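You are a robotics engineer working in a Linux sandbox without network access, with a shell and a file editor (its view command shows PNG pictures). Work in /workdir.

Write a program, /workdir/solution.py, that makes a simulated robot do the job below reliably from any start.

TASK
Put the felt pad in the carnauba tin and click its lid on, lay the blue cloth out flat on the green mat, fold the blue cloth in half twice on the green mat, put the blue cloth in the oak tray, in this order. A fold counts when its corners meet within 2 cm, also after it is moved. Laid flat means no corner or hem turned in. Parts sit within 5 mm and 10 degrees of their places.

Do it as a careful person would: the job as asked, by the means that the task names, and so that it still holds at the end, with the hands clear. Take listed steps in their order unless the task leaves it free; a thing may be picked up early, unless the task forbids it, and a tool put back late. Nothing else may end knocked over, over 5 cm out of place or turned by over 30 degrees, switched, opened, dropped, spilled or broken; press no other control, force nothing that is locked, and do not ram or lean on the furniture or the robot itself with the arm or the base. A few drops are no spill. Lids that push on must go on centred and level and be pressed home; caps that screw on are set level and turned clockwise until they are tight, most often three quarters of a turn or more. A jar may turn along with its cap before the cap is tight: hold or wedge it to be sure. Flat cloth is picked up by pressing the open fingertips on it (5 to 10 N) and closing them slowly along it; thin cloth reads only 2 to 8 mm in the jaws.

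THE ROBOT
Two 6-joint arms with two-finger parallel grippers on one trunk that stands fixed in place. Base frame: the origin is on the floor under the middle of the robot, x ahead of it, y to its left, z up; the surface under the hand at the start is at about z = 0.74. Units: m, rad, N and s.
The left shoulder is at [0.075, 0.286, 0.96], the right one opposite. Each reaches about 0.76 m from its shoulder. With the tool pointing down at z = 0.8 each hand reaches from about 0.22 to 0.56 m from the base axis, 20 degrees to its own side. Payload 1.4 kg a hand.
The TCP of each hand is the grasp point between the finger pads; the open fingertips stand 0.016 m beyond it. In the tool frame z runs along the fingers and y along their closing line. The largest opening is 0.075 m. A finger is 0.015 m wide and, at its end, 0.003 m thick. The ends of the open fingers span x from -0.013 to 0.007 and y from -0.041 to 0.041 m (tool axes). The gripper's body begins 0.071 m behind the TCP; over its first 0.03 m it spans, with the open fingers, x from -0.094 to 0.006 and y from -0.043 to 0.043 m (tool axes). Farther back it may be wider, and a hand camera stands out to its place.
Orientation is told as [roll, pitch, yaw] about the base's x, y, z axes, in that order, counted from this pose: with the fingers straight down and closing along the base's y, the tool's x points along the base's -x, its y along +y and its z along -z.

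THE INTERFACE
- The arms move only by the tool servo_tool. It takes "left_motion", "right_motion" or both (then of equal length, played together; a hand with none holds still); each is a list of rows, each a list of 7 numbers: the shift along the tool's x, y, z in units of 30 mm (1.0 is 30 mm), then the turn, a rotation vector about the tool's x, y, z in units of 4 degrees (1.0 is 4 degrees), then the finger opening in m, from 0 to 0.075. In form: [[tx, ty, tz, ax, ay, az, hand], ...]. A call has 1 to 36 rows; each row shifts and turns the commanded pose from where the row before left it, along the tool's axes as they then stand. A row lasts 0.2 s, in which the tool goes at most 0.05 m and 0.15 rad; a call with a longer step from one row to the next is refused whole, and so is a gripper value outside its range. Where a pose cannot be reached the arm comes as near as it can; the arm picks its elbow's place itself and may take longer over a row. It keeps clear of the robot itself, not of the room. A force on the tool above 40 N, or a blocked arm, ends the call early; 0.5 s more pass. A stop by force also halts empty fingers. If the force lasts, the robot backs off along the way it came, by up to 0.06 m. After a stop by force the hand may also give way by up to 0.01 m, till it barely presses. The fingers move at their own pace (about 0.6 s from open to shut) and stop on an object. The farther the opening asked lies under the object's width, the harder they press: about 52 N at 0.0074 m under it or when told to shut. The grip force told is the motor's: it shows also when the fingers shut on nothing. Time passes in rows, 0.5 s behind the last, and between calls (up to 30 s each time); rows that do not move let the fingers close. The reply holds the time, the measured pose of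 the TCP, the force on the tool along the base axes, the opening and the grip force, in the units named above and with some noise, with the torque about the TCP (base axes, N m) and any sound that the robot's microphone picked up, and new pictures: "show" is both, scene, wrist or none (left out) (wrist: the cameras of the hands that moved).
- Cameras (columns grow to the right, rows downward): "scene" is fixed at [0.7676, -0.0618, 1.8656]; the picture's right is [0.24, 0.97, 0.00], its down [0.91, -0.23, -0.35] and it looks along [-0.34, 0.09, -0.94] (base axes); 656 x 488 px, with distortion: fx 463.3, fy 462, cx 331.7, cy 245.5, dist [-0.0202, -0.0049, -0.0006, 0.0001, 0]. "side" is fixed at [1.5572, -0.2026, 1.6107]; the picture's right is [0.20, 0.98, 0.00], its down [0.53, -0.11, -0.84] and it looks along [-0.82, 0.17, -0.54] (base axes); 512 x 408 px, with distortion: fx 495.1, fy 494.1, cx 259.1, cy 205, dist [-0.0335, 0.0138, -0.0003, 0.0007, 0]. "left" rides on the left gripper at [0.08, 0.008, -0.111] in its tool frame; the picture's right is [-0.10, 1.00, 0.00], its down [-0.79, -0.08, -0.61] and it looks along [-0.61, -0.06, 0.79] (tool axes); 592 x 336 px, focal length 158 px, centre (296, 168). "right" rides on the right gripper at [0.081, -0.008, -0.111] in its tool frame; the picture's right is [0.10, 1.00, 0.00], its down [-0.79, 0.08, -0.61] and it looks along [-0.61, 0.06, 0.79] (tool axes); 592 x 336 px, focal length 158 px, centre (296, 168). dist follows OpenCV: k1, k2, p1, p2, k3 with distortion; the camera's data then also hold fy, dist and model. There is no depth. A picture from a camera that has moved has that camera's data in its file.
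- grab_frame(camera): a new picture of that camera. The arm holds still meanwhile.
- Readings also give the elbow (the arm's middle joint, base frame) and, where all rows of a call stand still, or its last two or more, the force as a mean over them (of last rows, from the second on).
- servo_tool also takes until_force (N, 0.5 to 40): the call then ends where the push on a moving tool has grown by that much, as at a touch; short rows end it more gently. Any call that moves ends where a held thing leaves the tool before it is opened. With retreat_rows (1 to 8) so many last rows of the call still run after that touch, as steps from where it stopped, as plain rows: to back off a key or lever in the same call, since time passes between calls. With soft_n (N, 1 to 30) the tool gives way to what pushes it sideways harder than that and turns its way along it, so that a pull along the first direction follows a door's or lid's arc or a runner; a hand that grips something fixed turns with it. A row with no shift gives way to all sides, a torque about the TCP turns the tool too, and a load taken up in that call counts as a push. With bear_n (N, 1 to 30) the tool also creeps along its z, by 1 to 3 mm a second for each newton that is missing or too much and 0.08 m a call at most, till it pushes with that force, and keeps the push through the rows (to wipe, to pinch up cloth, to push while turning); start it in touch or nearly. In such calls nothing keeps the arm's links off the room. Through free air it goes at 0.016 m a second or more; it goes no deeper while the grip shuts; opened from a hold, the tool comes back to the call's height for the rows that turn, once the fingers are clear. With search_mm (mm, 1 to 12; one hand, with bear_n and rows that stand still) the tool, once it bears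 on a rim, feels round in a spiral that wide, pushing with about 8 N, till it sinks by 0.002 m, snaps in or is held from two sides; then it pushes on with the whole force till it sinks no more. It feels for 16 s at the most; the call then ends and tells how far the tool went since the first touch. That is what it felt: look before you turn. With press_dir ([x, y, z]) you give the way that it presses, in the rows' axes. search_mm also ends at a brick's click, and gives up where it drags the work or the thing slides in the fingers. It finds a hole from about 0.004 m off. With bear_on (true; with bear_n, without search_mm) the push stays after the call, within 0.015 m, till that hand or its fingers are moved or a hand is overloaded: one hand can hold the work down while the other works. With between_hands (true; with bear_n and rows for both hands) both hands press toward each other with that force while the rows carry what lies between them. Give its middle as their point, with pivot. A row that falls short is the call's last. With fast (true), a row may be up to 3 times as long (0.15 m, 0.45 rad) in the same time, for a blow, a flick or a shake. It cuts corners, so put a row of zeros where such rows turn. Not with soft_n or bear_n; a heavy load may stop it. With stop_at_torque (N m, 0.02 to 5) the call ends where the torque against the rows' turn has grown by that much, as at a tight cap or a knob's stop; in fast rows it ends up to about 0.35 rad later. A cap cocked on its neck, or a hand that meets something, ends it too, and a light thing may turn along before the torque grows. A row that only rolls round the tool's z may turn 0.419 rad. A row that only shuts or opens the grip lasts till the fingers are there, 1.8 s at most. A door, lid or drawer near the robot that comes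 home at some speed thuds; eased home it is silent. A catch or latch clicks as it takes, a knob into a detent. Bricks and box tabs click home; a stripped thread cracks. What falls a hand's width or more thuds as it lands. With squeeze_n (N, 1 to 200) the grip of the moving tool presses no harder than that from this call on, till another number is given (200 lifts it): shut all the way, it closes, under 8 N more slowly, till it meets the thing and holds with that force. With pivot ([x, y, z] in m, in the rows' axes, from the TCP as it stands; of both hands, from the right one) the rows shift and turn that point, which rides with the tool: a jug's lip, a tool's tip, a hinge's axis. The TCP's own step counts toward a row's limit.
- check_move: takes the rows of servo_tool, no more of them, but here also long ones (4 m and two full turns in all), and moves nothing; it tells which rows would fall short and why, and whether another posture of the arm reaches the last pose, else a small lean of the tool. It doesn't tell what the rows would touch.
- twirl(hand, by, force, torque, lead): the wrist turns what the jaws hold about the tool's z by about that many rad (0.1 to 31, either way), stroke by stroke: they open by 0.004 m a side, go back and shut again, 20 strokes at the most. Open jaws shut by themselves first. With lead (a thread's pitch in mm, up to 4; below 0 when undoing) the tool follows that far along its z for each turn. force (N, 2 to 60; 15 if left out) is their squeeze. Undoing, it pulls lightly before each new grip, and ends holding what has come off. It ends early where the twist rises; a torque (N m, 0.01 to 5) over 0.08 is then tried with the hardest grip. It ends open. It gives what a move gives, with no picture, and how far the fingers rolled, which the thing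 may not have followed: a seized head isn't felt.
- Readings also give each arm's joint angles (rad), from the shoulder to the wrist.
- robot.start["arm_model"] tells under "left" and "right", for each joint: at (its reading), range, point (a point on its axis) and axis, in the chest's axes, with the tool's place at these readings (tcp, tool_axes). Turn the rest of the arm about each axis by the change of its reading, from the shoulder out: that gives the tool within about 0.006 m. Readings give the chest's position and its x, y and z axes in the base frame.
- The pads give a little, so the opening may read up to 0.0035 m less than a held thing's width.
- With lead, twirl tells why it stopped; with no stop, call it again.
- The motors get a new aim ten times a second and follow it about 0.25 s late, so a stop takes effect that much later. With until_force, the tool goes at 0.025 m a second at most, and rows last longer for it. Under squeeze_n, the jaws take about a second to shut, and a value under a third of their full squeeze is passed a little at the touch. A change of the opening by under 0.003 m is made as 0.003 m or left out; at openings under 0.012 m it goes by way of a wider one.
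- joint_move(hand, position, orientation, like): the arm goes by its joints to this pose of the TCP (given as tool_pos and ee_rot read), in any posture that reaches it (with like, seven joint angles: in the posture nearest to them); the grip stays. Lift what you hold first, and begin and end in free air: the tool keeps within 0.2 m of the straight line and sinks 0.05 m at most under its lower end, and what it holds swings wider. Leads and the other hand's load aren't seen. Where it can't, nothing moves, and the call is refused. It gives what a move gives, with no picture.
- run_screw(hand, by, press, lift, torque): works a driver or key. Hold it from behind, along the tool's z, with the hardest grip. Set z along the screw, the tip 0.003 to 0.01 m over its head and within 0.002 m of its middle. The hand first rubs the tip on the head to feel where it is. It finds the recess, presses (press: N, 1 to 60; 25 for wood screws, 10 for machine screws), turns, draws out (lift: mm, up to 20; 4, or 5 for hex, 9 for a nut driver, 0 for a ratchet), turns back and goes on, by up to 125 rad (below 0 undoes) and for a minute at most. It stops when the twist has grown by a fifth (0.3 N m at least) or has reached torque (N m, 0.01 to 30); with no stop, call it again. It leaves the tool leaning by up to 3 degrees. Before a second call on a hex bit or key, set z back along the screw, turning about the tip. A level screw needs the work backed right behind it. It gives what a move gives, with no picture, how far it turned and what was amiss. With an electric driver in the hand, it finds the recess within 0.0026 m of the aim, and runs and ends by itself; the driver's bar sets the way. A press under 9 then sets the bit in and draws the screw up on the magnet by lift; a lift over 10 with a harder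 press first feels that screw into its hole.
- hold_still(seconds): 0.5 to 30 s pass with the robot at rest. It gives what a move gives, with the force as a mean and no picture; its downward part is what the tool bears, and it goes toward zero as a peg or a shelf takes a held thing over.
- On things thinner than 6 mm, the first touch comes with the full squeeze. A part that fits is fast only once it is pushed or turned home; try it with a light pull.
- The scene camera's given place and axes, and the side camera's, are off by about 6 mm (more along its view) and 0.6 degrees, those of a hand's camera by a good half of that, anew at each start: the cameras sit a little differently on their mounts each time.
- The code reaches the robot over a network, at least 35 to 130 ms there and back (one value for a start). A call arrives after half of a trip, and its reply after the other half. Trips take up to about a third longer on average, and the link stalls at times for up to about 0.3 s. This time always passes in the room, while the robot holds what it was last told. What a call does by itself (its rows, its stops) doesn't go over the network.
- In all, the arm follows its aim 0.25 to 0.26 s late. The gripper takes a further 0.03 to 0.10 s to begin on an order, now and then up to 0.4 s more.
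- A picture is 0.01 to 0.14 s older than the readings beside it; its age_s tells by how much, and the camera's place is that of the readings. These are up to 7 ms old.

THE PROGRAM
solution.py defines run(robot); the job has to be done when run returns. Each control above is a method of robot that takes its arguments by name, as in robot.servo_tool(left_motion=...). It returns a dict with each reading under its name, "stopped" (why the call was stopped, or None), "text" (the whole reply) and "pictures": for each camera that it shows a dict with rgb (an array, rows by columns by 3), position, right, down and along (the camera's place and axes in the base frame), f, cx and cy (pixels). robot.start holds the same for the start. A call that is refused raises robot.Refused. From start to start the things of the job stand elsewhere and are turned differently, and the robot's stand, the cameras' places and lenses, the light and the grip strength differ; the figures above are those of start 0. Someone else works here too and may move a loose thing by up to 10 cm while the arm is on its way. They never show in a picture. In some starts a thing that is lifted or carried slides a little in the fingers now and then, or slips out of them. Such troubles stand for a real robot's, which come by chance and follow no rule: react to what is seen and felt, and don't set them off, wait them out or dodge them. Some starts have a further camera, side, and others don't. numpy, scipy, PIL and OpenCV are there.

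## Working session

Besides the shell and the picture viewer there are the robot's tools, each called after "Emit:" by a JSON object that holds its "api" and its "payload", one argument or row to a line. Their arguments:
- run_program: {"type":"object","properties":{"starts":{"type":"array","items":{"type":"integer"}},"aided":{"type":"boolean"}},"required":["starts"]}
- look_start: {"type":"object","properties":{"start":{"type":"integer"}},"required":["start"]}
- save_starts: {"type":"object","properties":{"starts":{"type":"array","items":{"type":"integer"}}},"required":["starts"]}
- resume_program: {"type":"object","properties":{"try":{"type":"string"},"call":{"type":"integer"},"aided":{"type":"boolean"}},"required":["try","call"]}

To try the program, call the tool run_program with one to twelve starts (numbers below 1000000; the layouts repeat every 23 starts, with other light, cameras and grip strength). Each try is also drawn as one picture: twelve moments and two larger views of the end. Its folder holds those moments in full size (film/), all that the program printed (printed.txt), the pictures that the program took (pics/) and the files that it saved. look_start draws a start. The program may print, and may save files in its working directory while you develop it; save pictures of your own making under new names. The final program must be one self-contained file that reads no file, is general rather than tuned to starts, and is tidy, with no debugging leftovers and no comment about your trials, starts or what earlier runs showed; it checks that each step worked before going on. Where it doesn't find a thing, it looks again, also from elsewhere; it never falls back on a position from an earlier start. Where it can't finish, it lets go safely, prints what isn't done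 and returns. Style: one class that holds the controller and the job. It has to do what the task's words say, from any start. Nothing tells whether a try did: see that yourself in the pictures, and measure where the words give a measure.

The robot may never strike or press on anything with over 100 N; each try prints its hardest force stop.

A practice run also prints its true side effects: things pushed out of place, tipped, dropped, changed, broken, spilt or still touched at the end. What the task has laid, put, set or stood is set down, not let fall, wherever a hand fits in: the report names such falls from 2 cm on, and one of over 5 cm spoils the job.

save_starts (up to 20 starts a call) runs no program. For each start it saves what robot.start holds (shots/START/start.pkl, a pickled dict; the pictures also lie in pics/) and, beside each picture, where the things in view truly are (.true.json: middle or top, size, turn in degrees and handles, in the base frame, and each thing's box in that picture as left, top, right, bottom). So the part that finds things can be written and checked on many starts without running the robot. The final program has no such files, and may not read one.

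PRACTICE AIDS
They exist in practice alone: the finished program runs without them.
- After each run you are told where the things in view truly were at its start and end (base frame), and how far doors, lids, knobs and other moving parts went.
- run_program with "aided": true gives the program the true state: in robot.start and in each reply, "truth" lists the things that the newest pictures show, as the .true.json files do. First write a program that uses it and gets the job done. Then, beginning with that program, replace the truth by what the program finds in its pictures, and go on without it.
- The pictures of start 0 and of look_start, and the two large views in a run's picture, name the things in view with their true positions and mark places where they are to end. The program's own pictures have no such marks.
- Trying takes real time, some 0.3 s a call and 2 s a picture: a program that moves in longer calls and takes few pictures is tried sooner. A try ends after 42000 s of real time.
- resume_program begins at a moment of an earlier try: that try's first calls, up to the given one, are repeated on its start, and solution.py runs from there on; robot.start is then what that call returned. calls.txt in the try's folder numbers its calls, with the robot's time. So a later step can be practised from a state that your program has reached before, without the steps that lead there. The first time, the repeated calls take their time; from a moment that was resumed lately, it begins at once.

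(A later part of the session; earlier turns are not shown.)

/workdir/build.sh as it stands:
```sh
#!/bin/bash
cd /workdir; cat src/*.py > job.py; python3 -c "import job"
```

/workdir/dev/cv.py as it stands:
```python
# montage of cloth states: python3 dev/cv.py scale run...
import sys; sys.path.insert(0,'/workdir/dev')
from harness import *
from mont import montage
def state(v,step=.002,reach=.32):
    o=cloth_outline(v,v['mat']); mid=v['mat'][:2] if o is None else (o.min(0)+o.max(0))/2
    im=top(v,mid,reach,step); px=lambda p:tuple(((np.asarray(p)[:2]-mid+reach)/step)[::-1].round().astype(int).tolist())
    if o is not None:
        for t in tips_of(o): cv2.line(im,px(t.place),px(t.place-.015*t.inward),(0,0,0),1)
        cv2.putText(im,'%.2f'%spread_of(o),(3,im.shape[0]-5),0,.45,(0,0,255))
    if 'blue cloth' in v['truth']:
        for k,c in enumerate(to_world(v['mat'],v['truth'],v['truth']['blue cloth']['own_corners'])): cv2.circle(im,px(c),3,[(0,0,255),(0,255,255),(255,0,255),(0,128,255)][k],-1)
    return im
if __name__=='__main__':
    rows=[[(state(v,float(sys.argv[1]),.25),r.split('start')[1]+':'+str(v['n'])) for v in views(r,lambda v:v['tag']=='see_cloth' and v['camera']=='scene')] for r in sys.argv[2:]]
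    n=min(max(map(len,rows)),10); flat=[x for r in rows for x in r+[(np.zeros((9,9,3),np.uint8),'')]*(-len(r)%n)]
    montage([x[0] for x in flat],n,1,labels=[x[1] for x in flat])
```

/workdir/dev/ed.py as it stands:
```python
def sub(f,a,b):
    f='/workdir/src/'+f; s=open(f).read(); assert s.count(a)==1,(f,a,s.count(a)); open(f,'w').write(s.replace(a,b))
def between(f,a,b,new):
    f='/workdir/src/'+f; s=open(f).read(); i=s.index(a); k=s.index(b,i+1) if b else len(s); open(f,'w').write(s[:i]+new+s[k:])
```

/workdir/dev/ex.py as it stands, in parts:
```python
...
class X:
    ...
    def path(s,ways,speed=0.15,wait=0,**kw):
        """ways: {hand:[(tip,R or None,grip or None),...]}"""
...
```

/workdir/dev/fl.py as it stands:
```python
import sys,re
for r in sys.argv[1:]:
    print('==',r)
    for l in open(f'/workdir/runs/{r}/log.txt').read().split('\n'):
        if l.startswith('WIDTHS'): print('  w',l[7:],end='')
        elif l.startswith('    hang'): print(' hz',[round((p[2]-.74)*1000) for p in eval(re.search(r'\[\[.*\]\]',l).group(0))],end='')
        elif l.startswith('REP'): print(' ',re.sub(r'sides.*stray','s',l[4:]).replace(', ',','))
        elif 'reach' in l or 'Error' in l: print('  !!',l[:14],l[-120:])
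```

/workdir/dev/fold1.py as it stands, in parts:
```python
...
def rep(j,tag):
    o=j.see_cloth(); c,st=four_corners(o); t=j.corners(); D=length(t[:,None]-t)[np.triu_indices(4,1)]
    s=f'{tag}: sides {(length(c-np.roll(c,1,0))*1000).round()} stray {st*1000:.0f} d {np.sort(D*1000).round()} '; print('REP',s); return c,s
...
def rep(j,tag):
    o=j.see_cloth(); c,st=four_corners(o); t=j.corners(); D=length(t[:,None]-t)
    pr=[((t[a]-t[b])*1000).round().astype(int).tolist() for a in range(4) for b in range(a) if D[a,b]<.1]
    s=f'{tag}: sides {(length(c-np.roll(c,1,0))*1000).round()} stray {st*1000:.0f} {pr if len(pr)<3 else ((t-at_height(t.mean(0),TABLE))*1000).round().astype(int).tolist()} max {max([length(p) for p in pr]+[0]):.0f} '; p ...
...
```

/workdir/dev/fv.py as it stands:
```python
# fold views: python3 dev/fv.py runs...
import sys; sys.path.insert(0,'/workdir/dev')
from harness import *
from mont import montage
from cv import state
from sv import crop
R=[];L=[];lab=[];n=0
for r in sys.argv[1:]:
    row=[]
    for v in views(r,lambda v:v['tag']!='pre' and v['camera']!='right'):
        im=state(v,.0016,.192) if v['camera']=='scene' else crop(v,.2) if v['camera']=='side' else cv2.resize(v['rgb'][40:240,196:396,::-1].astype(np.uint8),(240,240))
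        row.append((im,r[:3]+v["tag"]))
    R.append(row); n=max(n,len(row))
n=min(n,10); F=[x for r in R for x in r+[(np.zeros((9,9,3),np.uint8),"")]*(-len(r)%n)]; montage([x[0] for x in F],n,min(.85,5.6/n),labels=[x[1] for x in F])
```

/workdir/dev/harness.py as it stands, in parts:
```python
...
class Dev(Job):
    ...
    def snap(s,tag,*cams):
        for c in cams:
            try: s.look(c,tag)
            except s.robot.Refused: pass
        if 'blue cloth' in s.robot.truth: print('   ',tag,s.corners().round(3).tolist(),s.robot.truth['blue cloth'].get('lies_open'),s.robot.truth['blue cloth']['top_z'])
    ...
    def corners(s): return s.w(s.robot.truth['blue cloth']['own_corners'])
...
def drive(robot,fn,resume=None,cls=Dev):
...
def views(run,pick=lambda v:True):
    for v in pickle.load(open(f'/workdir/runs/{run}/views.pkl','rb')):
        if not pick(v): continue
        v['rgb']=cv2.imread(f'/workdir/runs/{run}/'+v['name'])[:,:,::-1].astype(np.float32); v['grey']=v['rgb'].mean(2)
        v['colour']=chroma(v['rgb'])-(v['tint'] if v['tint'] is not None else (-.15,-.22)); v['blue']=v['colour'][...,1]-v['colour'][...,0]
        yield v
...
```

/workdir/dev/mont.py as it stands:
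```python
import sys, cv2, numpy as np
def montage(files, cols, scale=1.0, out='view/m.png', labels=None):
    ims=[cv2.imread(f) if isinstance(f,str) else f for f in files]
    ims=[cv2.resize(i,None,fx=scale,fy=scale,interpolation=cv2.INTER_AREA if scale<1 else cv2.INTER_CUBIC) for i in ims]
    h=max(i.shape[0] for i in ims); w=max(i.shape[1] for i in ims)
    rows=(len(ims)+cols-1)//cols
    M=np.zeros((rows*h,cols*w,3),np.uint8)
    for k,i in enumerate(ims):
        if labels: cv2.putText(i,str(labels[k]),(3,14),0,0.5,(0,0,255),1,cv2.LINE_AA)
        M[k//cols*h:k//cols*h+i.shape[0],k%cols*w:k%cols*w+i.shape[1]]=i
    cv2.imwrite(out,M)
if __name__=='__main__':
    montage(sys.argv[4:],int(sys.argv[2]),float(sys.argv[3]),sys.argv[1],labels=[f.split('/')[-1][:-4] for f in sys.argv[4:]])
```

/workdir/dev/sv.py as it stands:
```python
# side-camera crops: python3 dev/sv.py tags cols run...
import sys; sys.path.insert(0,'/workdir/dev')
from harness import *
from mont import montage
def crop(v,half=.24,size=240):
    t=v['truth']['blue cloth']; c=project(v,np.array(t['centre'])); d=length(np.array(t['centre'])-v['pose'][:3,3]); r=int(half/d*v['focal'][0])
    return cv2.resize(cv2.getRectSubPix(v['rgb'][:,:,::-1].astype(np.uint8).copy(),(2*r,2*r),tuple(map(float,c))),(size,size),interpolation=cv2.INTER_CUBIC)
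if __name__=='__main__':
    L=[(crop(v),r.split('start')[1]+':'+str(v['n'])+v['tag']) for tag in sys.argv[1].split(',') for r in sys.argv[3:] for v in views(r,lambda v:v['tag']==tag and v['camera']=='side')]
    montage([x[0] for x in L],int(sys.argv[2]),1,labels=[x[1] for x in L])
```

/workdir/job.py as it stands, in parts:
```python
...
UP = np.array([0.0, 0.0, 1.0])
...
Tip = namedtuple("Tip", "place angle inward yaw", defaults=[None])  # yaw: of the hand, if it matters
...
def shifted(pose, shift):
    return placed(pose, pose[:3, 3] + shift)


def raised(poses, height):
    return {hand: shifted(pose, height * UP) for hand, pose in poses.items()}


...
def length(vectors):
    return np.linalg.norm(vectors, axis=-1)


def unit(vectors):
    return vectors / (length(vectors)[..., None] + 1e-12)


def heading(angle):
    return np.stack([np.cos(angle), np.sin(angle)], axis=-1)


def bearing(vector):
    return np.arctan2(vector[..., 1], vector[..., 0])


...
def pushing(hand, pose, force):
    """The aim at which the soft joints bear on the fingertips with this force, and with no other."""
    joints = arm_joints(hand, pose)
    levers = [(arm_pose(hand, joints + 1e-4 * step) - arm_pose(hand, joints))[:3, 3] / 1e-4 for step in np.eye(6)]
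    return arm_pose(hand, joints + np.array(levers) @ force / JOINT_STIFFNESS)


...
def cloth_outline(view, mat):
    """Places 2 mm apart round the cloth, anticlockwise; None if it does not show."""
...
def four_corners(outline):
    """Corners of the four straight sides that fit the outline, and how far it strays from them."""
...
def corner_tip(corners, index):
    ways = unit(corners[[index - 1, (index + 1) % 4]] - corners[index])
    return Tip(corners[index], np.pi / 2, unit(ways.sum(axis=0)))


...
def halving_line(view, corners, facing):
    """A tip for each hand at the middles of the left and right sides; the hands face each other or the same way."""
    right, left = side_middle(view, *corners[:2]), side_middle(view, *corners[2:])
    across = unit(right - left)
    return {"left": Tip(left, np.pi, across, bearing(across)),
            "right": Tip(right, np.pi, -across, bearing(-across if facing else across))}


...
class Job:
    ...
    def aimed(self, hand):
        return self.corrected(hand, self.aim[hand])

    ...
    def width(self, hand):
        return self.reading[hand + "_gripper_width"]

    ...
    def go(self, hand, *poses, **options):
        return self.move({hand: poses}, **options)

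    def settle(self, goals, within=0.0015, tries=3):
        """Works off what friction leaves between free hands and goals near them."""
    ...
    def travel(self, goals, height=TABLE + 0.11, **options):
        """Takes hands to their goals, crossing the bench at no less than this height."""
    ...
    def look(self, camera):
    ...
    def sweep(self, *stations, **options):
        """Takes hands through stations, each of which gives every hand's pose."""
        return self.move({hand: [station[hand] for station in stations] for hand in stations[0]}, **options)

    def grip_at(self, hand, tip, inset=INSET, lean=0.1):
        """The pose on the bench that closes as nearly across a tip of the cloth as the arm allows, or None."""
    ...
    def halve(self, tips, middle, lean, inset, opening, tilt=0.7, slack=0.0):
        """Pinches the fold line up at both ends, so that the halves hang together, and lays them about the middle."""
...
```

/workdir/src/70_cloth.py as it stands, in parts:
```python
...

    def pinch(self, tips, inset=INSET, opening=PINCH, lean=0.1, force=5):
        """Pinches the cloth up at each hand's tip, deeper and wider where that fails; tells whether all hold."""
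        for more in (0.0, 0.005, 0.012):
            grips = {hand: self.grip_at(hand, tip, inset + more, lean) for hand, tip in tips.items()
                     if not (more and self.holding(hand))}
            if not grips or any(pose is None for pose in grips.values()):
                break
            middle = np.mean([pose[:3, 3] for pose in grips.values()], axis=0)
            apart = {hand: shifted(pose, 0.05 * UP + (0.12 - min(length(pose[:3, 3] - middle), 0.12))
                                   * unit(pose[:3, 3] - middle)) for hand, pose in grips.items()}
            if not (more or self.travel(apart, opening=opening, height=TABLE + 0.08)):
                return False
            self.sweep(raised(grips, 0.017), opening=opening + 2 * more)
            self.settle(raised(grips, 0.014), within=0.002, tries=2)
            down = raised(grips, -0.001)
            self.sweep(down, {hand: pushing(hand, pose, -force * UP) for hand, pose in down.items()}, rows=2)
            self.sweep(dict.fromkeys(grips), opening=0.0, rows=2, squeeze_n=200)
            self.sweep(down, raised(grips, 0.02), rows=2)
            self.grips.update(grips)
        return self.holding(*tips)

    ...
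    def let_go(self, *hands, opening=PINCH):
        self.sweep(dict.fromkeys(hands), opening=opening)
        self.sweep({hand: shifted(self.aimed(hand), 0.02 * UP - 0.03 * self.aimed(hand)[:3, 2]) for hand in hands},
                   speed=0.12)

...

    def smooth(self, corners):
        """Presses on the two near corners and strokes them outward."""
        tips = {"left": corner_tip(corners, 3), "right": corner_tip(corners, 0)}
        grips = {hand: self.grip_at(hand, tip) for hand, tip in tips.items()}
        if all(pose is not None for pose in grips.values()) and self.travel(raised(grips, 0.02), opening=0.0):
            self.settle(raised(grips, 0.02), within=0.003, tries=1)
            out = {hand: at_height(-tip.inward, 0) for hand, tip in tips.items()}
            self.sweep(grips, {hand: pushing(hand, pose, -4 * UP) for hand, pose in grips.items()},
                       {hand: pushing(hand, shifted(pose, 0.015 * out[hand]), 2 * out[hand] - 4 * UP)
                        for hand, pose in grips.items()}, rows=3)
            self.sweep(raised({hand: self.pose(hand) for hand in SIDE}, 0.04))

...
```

Emit:
{"api": "resume_program", "payload": {
  "try": "017_start7",
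  "call": 86,
  "aided": true
}}

```text
start 7: the program ran to its end; ended at 170 s after 1 calls; force stops 0; side effects: none; picture: runs/037_start7/film.png
truly, at the start (base frame, m): felt pad middle [0.443, -0.473, 0.757], turned 91.0 degrees; carnauba tin lid middle [0.576, -0.406, 0.765], turned 1.0 degrees; blue cloth middle [0.496, 0.241, 0.758], its own corners [[0.444, 0.27, 0.741], [0.416, 0.173, 0.75], [0.589, 0.243, 0.743], [0.544, 0.37, 0.741]], 26% lying open; green mat top [0.47, -0.08, 0.74], turned -90.0 degrees; oak tray top [0.421, -0.454, 0.748], turned 91.0 degrees; oak tray middle [0.463, -0.453, 0.756], turned 91.0 degrees; carnauba wax tin middle [0.578, -0.501, 0.769], turned 91.0 degrees
truly, at the end (base frame, m): felt pad middle [0.443, -0.473, 0.757], turned 91.0 degrees; carnauba tin lid middle [0.576, -0.406, 0.765], turned 1.0 degrees; blue cloth middle [0.432, -0.055, 0.742], its own corners [[0.591, -0.221, 0.743], [0.282, -0.202, 0.741], [0.271, 0.102, 0.746], [0.592, 0.105, 0.741]], 95% lying open; green mat top [0.47, -0.08, 0.74], turned -90.0 degrees; oak tray top [0.421, -0.454, 0.748], turned 91.0 degrees; oak tray middle [0.463, -0.453, 0.756], turned 91.0 degrees
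EXC KeyError('carnauba wax tin') real 1 cpu 0
```

Emit:
{"api": "resume_program", "payload": {
  "try": "017_start0",
  "call": 97,
  "aided": true
}}

```text
start 0: the program ran to its end; ended at 346 s after 70 calls; force stops 0; side effects: none; picture: runs/038_start0/film.png
truly, at the start (base frame, m): felt pad middle [0.379, -0.412, 0.757], turned 95.0 degrees; carnauba tin lid middle [0.506, -0.334, 0.765], turned 5.0 degrees; blue cloth middle [0.497, 0.381, 0.759], its own corners [[0.464, 0.439, 0.741], [0.408, 0.352, 0.753], [0.602, 0.358, 0.741], [0.563, 0.501, 0.741]], 25% lying open; green mat top [0.47, 0.02, 0.74], turned -90.0 degrees; oak tray top [0.355, -0.394, 0.748], turned 95.0 degrees; oak tray middle [0.397, -0.39, 0.756], turned 95.0 degrees; carnauba wax tin middle [0.515, -0.429, 0.769], turned 95.0 degrees
truly, at the end (base frame, m): felt pad middle [0.516, -0.429, 0.777], turned 100.0 degrees; carnauba tin lid middle [0.504, -0.342, 0.765], turned 17.0 degrees; blue cloth middle [0.344, -0.391, 0.755], its own corners [[0.432, -0.318, 0.755], [0.369, -0.294, 0.755], [0.368, -0.287, 0.768], [0.414, -0.3, 0.754]], 27% lying open; green mat top [0.47, 0.02, 0.74], turned -90.0 degrees; oak tray top [0.355, -0.394, 0.748], turned 95.0 degrees; oak tray middle [0.397, -0.39, 0.756], turned 95.0 degrees; carnauba wax tin middle [0.515, -0.429, 0.769], turned 95.0 degrees
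f1 6/16 f1 9/17 f2 60 steer 69 tray 72  real 349 cpu 2
```

```bash
cd /workdir && python3 dev/fl.py 037_start7 038_start0; python3 dev/fv.py 037_start7 038_start0
```

```text
== 037_start7
  !!     h='right';     h='right'; P=lambda p,z: j.reaching(h,at_height(p,z)); tin=j.true('carnauba wax tin')
  !! KeyError: 'car KeyError: 'carnauba wax tin'
  !! RESULT EXC Key RESULT EXC KeyError('carnauba wax tin')
== 038_start0
  w [0.0024, 0.0022] hz [55, 60, 66, 57]  f1 # 126 s 6 [[3,-166,4],[4,-160,6],[-10,166,7],[3,160,1]]
  f1 # 133 s 6 [[166,-12,4],[158,-10,7],[-166,4,8],[-158,17,1]]
  w [0.0024, 0.0024] hz [27, 62, 54, 29]  f2 # 146 s 29 [[17,-30,5],[-13,22,3],[-11,23,1],[8,-14,5]]
  steer # 152 s 33 [[27,-28,7],[-22,21,3],[-20,21,1],[15,-14,5]]
  w 0.0032 hz [7, 3, 1, 6]  tray # 167 s 25 [[36,-18,15],[-27,6,15],[-28,13,28],[18,0,14]]
```

View /workdir/view/m.png

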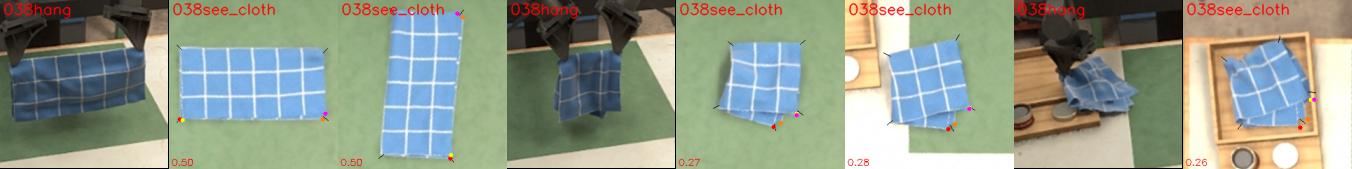

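```bash
cd /workdir && python3 - <<'E'
import sys; sys.path.insert(0,'dev')
from ed import *
sub('70_cloth.py','lean=0.1, force=5):','lean=0.1, force=5, slow=2):')
sub('70_cloth.py','opening=0.0, rows=2, squeeze_n=200','opening=0.0, rows=slow, squeeze_n=200')
sub('70_cloth.py','def smooth(self, corners):','def smooth(self, corners, left=3, right=0):')
sub('70_cloth.py','{"left": corner_tip(corners, 3), "right": corner_tip(corners, 0)}','{"left": corner_tip(corners, left), "right": corner_tip(corners, right)}')
E
./build.sh; cat > solution.py <<'E'
import sys; sys.path.insert(0,'/workdir/dev')
from fold1 import *
def exp(j):
    out=''; h='right'
    def C():
        j.look('left','pre'); t=j.corners(); k=np.argsort(t[:,1]); r,l=t[k[:2],:2].mean(0),t[k[2:],:2].mean(0); n=heading(bearing(l-r)-np.pi/2)
        return np.array([r-.16*n,r,l,l-.16*n]),n,[round(length(t[k[0]]-t[k[1]])*1000),round(length(t[k[2]]-t[k[3]])*1000)]
    j.look('scene','pre')
    for ins,op,F,slow in ((.018,.046,10,12),(.018,.046,10,2),(.018,.046,5,12),(.018,.046,20,12),(.027,.046,10,12),(.008,.046,10,12),(.018,.06,10,12),(.018,.034,10,12),(.018,.046,10,12),(.018,.046,10,2)):
        c,n,d0=C(); j.pinch({h:Tip((c[1]+c[2])/2,3.14,-n)},ins,op,0,F,slow); w=j.width(h)
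        g=j.aimed(h); j.go(h,shifted(g,.06*UP)); d1=C()[2]; j.snap('up','side'); out+=f'{ins} {op} {F} {slow}: w{w*1000:.1f} {d0} {d1}\n'; j.go(h,shifted(g,-.012*UP)); j.let_go(h)
        for _ in range(3):
            c=C()[0]
            if length(c[1]-c[2])>.319: break
            j.smooth(c,2,1)
    return out
def run(robot): drive(robot,exp,resume=('038_start0',126))
E
```

```text
(no output)
```

Emit:
{"api": "resume_program", "payload": {
  "try": "038_start0",
  "call": 126,
  "aided": true
}}

```text
start 0: the program ran to its end; ended at 436 s after 240 calls; force stops 0; side effects: none; picture: runs/039_start0/film.png
truly, at the start (base frame, m): felt pad middle [0.379, -0.412, 0.757], turned 95.0 degrees; carnauba tin lid middle [0.506, -0.334, 0.765], turned 5.0 degrees; blue cloth middle [0.497, 0.381, 0.759], its own corners [[0.464, 0.439, 0.741], [0.408, 0.352, 0.753], [0.602, 0.358, 0.741], [0.563, 0.501, 0.741]], 25% lying open; green mat top [0.47, 0.02, 0.74], turned -90.0 degrees; oak tray top [0.355, -0.394, 0.748], turned 95.0 degrees; oak tray middle [0.397, -0.39, 0.756], turned 95.0 degrees; carnauba wax tin middle [0.515, -0.429, 0.769], turned 95.0 degrees
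truly, at the end (base frame, m): felt pad middle [0.516, -0.429, 0.777], turned 100.0 degrees; carnauba tin lid middle [0.506, -0.334, 0.765], turned 5.0 degrees; blue cloth middle [0.504, 0.013, 0.746], its own corners [[0.589, -0.11, 0.744], [0.611, -0.073, 0.741], [0.611, 0.082, 0.744], [0.591, 0.121, 0.741]], 43% lying open; green mat top [0.47, 0.02, 0.74], turned -90.0 degrees; oak tray top [0.355, -0.394, 0.748], turned 95.0 degrees; oak tray middle [0.397, -0.39, 0.756], turned 95.0 degrees; carnauba wax tin middle [0.515, -0.429, 0.769], turned 95.0 degrees
0.018 0.046 10 12: w2.5 [6, 16] [54, 48]
0.018 0.046 10 2: w4.3 [45, 40] [50, 44]
0.018 0.046 5 12: w46.2 [43, 44] [43, 44]
0.018 0.046 20 12: w46.4 [43, 44] [43, 44]
0.027 0.046 10 12: w22.9 [43, 44] [43, 44]
0.008 0.046 10 12: w46.2 [43, 44] [43, 44]
0.018 0.06 10 12: w60.1 [43, 44] [43, 44]
0.018 0.034 10 12: w34.0 [43, 44] [43, 44]
0.018 0.046 10 12: w46.4 [43, 44] [43, 44]
0.018 0.046 10 2: w46.2 [43, 44] [43, 44]
 real 317 cpu 4
```

```bash
cd /workdir && python3 - <<'E'
import sys; sys.path.insert(0,'dev')
from sv import *
montage([crop(v,.17,256)[50:190] for v in views('039_start0',lambda v:v['tag']=='up')],5,1)
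E
```

```text
(no output)
```

View /workdir/view/m.png

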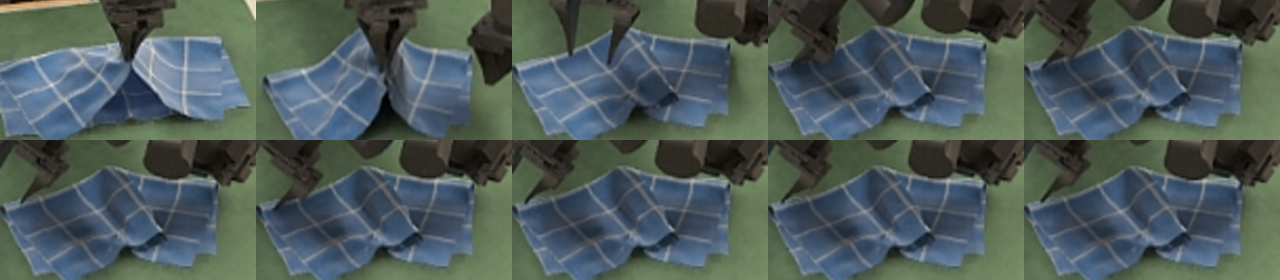

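```bash
cd /workdir && python3 - <<'E'
import sys; sys.path.insert(0,'dev')
from harness import *
for v in list(views('039_start0'))[1:10]:
    print(v['n'],v['tag'],v['truth']['blue cloth']['own_corners'])
E
sed -n 1,8p runs/039_start0/log.txt | cut -c1-100; grep -h -B4 WIDTHS runs/034_start{6,8,14,20}/log.txt runs/038_start0/log.txt | grep -v "^--" | awk 'NR%5==3 || NR%5==2' | cut -c1-140 | sed -n '3,4p;9,10p;15,16p;21,22p;27,28p'
```

```text
128 pre [[0.529, -0.146, 0.744], [0.53, -0.14, 0.746], [0.514, 0.186, 0.747], [0.527, 0.18, 0.741]]
137 pre [[0.533, -0.141, 0.744], [0.557, -0.093, 0.741], [0.554, 0.132, 0.744], [0.531, 0.174, 0.741]]
138 up [[0.533, -0.141, 0.744], [0.557, -0.092, 0.741], [0.554, 0.132, 0.744], [0.531, 0.174, 0.741]]
142 pre [[0.532, -0.144, 0.744], [0.557, -0.099, 0.741], [0.553, 0.134, 0.744], [0.531, 0.175, 0.741]]
147 pre [[0.544, -0.149, 0.744], [0.57, -0.108, 0.741], [0.563, 0.142, 0.744], [0.537, 0.18, 0.741]]
152 pre [[0.549, -0.149, 0.744], [0.579, -0.115, 0.741], [0.574, 0.147, 0.745], [0.546, 0.18, 0.741]]
157 pre [[0.557, -0.149, 0.744], [0.589, -0.118, 0.741], [0.585, 0.153, 0.744], [0.555, 0.18, 0.741]]
166 pre [[0.592, -0.097, 0.743], [0.611, -0.051, 0.741], [0.611, 0.081, 0.743], [0.591, 0.12, 0.741]]
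167 up [[0.592, -0.097, 0.743], [0.611, -0.051, 0.741], [0.611, 0.081, 0.743], [0.591, 0.12, 0.741]]
#129 t254+5.3 pinch r[0.497 0.004 0.791] F[1 1 1] w46.0 g0 
#130 t255+0.8 sweep r[0.499 0.005 0.76 ] F[0 0 0] w46.0 g0 
#131 t256+1.0 settle r[0.493 0.001 0.746] F[1 0 0] w46.0 g0 
#132 t257+1.0 settle r[0.496 0.003 0.755] F[-1 -1  0] w46.0 g0 
#133 t259+1.6 sweep r[0.496 0.004 0.74 ] F[1 0 9] w45.9 g0 
#134 t267+8.0 sweep r[0.495 0.001 0.74 ] F[-1 -1  9] w2.5 g14 
#135 t268+1.4 sweep r[0.495 0.    0.753] F[-2 -1  0] w2.5 g14 
#136 t270+1.2 exp r[0.496 0.001 0.815] F[-4 -3  0] w2.5 g14 
#253 t533+1.4 sweep l[0.451 0.106 0.741] F[-1  1 10] w34.3 g0 r[ 0.423 -0.012  0.744] F[ 0  0 15] w34.3 g0 
#254 t534+1.4 sweep l[0.453 0.105 0.741] F[ 0  1 11] w1.7 g50 r[ 0.425 -0.012  0.744] F[ 0 -1 11] w2.4 g50 
#142 t307+1.9 sweep l[0.456 0.097 0.743] F[ 0  0 14] w34.7 g0 r[ 0.428 -0.018  0.743] F[ 1 -1 13] w33.6 g0 
#143 t313+6.2 sweep l[0.453 0.096 0.743] F[-1  0 12] w2.2 g60 r[ 0.428 -0.018  0.743] F[ 0  0 12] w7.0 g8 
#155 t323+1.9 sweep l[0.489 0.102 0.744] F[ 4  0 14] w31.4 g1 r[ 0.458 -0.018  0.742] F[ 1 -1 11] w34.4 g0 
#156 t325+1.6 sweep l[0.487 0.101 0.744] F[ 0 -1 13] w2.6 g52 r[ 0.458 -0.016  0.742] F[ 0  0 10] w3.0 g52 
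#146 t296+2.0 sweep l[ 0.497 -0.027  0.743] F[ 2 -1 14] w33.6 g0 r[ 0.473 -0.144  0.743] F[ 0 -1 12] w33.3 g0 
#147 t302+6.2 sweep l[ 0.495 -0.028  0.743] F[ 1  0 13] w3.1 g44 r[ 0.471 -0.144  0.743] F[-1 -1 11] w7.6 g12 
#137 t280+1.4 sweep l[0.437 0.06  0.744] F[ 2  0 13] w46.0 g0 r[ 0.432 -0.061  0.742] F[ 2  0 11] w46.0 g0 
#138 t287+6.4 sweep l[0.436 0.06  0.744] F[-1  0 13] w2.5 g23 r[ 0.432 -0.06   0.742] F[ 0 -1 11] w3.7 g5 
```

```bash
cd /workdir && cat >> dev/fold1.py <<'E'
def pinch2(j,tips,inset,opening,lean,force,slide=0.,slow=2,lift=.015,rop=None):
    G={h:j.grip_at(h,t,inset,lean) for h,t in tips.items()}; u=unit(G['right'][:3,3]-G['left'][:3,3])
    j.travel({h:shifted(g,.05*UP-.055*SIDE[h]*u) for h,g in G.items()},opening=opening,height=TABLE+.08); j.sweep(raised(G,.017)); j.settle(raised(G,.014),within=.002,tries=2)
    R,L=G['right'],G['left']
    j.go('right',R,pushing('right',R,-6*UP),rows=2,opening=rop or opening); j.go('right',None,opening=0.,rows=2,squeeze_n=200); j.go('right',R,shifted(R,lift*UP),rows=2); j.look('left','one')
    j.go('left',L,pushing('left',L,-force*UP),rows=2)
    j.sweep({'left':pushing('left',shifted(L,slide*u),-force*UP+(force*.7 if slide else 0)*u),'right':shifted(R,lift*UP+slide*u)},opening=0.,rows=slow,squeeze_n=200)
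    G={h:shifted(g,slide*u) for h,g in G.items()}; j.sweep(raised(G,.02),rows=2); j.look('left','two'); j.grips.update(G); return True
E
cat > solution.py <<'E'
import sys; sys.path.insert(0,'/workdir/dev')
from fold1 import *
k=int(os.path.basename(os.getcwd())[:3])-40
def exp(j):
    j.scene=j.look('scene','pre'); c,_=four_corners(cloth_outline(j.scene,j.mat))
    j.pinch=lambda t,i,o,l,f: pinch2(j,t,i,o,l,*[(8,),(6,.05,5),(22,)][k])
    j.halve(halving_line(j.scene,c,True),np.array([.44,0]),.45,.018,.044); c,b=rep(j,'f2'); return b
def run(robot): drive(robot,exp,resume=('038_start0',133))
E
```

```text
(no output)
```

Emit:
{"api": "resume_program", "payload": {
  "try": "038_start0",
  "call": 133,
  "aided": true
}}

```text
start 0: the program crashed; ended at 313 s after 19 calls; force stops 0; side effects: none; picture: runs/040_start0/film.png
truly, at the start (base frame, m): felt pad middle [0.379, -0.412, 0.757], turned 95.0 degrees; carnauba tin lid middle [0.506, -0.334, 0.765], turned 5.0 degrees; blue cloth middle [0.497, 0.381, 0.759], its own corners [[0.464, 0.439, 0.741], [0.408, 0.352, 0.753], [0.602, 0.358, 0.741], [0.563, 0.501, 0.741]], 25% lying open; green mat top [0.47, 0.02, 0.74], turned -90.0 degrees; oak tray top [0.355, -0.394, 0.748], turned 95.0 degrees; oak tray middle [0.397, -0.39, 0.756], turned 95.0 degrees; carnauba wax tin middle [0.515, -0.429, 0.769], turned 95.0 degrees
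truly, at the end (base frame, m): felt pad middle [0.516, -0.429, 0.777], turned 100.0 degrees; carnauba tin lid middle [0.506, -0.334, 0.765], turned 5.0 degrees; blue cloth middle [0.444, 0.008, 0.745], its own corners [[0.528, 0.082, 0.747], [0.506, 0.086, 0.746], [0.512, 0.093, 0.741], [0.521, 0.092, 0.746]], 27% lying open; green mat top [0.47, 0.02, 0.74], turned -90.0 degrees; oak tray top [0.355, -0.394, 0.748], turned 95.0 degrees; oak tray middle [0.397, -0.39, 0.756], turned 95.0 degrees; carnauba wax tin middle [0.515, -0.429, 0.769], turned 95.0 degrees
Traceback (most recent call last):
  File "solution.py", line 8, in run
    def run(robot): drive(robot,exp,resume=('038_start0',133))
                    ~~~~~^^^^^^^^^^^^^^^^^^^^^^^^^^^^^^^^^^^^^
  File "/workdir/dev/harness.py", line 53, in drive
    pickle.dump(j.views,open('views.pkl','wb')); pickle.dump(j.robot.states,open('states.pkl','wb')); print('RESULT',msg); sys.stdout=out
                                                 ~~~~~~~~~~~^^^^^^^^^^^^^^^^^^^^^^^^^^^^^^^^^^^^^^^^
AttributeError: Can't get local object 'exp.<locals>.<lambda>'
```

Emit:
{"api": "resume_program", "payload": {
  "try": "038_start0",
  "call": 133,
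  "aided": true
}}

```text
start 0: the program crashed; ended at 306 s after 20 calls; force stops 0; side effects: none; picture: runs/041_start0/film.png
truly, at the start (base frame, m): felt pad middle [0.379, -0.412, 0.757], turned 95.0 degrees; carnauba tin lid middle [0.506, -0.334, 0.765], turned 5.0 degrees; blue cloth middle [0.497, 0.381, 0.759], its own corners [[0.464, 0.439, 0.741], [0.408, 0.352, 0.753], [0.602, 0.358, 0.741], [0.563, 0.501, 0.741]], 25% lying open; green mat top [0.47, 0.02, 0.74], turned -90.0 degrees; oak tray top [0.355, -0.394, 0.748], turned 95.0 degrees; oak tray middle [0.397, -0.39, 0.756], turned 95.0 degrees; carnauba wax tin middle [0.515, -0.429, 0.769], turned 95.0 degrees
truly, at the end (base frame, m): felt pad middle [0.516, -0.429, 0.777], turned 100.0 degrees; carnauba tin lid middle [0.506, -0.334, 0.765], turned 5.0 degrees; blue cloth middle [0.467, -0.032, 0.751], its own corners [[0.577, -0.102, 0.745], [0.516, 0.096, 0.741], [0.477, 0.091, 0.741], [0.51, -0.048, 0.741]], 33% lying open; green mat top [0.47, 0.02, 0.74], turned -90.0 degrees; oak tray top [0.355, -0.394, 0.748], turned 95.0 degrees; oak tray middle [0.397, -0.39, 0.756], turned 95.0 degrees; carnauba wax tin middle [0.515, -0.429, 0.769], turned 95.0 degrees
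Traceback (most recent call last):
  File "solution.py", line 8, in run
    def run(robot): drive(robot,exp,resume=('038_start0',133))
                    ~~~~~^^^^^^^^^^^^^^^^^^^^^^^^^^^^^^^^^^^^^
  File "/workdir/dev/harness.py", line 53, in drive
    pickle.dump(j.views,open('views.pkl','wb')); pickle.dump(j.robot.states,open('states.pkl','wb')); print('RESULT',msg); sys.stdout=out
                                                 ~~~~~~~~~~~^^^^^^^^^^^^^^^^^^^^^^^^^^^^^^^^^^^^^^^^
AttributeError: Can't get local object 'exp.<locals>.<lambda>'
```

Emit:
{"api": "resume_program", "payload": {
  "try": "038_start0",
  "call": 133,
  "aided": true
}}

```text
start 0: the program crashed; ended at 306 s after 20 calls; force stops 0; side effects: none; picture: runs/042_start0/film.png
truly, at the start (base frame, m): felt pad middle [0.379, -0.412, 0.757], turned 95.0 degrees; carnauba tin lid middle [0.506, -0.334, 0.765], turned 5.0 degrees; blue cloth middle [0.497, 0.381, 0.759], its own corners [[0.464, 0.439, 0.741], [0.408, 0.352, 0.753], [0.602, 0.358, 0.741], [0.563, 0.501, 0.741]], 25% lying open; green mat top [0.47, 0.02, 0.74], turned -90.0 degrees; oak tray top [0.355, -0.394, 0.748], turned 95.0 degrees; oak tray middle [0.397, -0.39, 0.756], turned 95.0 degrees; carnauba wax tin middle [0.515, -0.429, 0.769], turned 95.0 degrees
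truly, at the end (base frame, m): felt pad middle [0.516, -0.429, 0.777], turned 100.0 degrees; carnauba tin lid middle [0.506, -0.334, 0.765], turned 5.0 degrees; blue cloth middle [0.451, 0.017, 0.744], its own corners [[0.534, 0.097, 0.747], [0.507, 0.102, 0.745], [0.526, 0.088, 0.741], [0.533, 0.098, 0.743]], 26% lying open; green mat top [0.47, 0.02, 0.74], turned -90.0 degrees; oak tray top [0.355, -0.394, 0.748], turned 95.0 degrees; oak tray middle [0.397, -0.39, 0.756], turned 95.0 degrees; carnauba wax tin middle [0.515, -0.429, 0.769], turned 95.0 degrees
Traceback (most recent call last):
  File "solution.py", line 8, in run
    def run(robot): drive(robot,exp,resume=('038_start0',133))
                    ~~~~~^^^^^^^^^^^^^^^^^^^^^^^^^^^^^^^^^^^^^
  File "/workdir/dev/harness.py", line 53, in drive
    pickle.dump(j.views,open('views.pkl','wb')); pickle.dump(j.robot.states,open('states.pkl','wb')); print('RESULT',msg); sys.stdout=out
                                                 ~~~~~~~~~~~^^^^^^^^^^^^^^^^^^^^^^^^^^^^^^^^^^^^^^^^
AttributeError: Can't get local object 'exp.<locals>.<lambda>'
```

```bash
cd /workdir && python3 dev/fl.py 04{0,1,2}_start0; python3 dev/fv.py 04{0,1,2}_start0
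```

```text
== 040_start0
  w [0.0073, 0.0025] hz [58, 90, 64, 61]  f2 # 152 s 8 [[11,-6,7],[-11,-2,6],[-5,5,1],[4,4,6]]
== 041_start0
  w [0.0073, 0.0018] hz [1, 76, 51, 1]  f2 # 153 s 36 [[56,-112,5],[-3,87,1],[-42,82,1],[-10,-57,1]]
== 042_start0
  w [0.0073, 0.0018] hz [50, 78, 50, 51]  f2 # 153 s 9 [[9,1,7],[-18,6,5],[1,-8,1],[8,2,3]]
```

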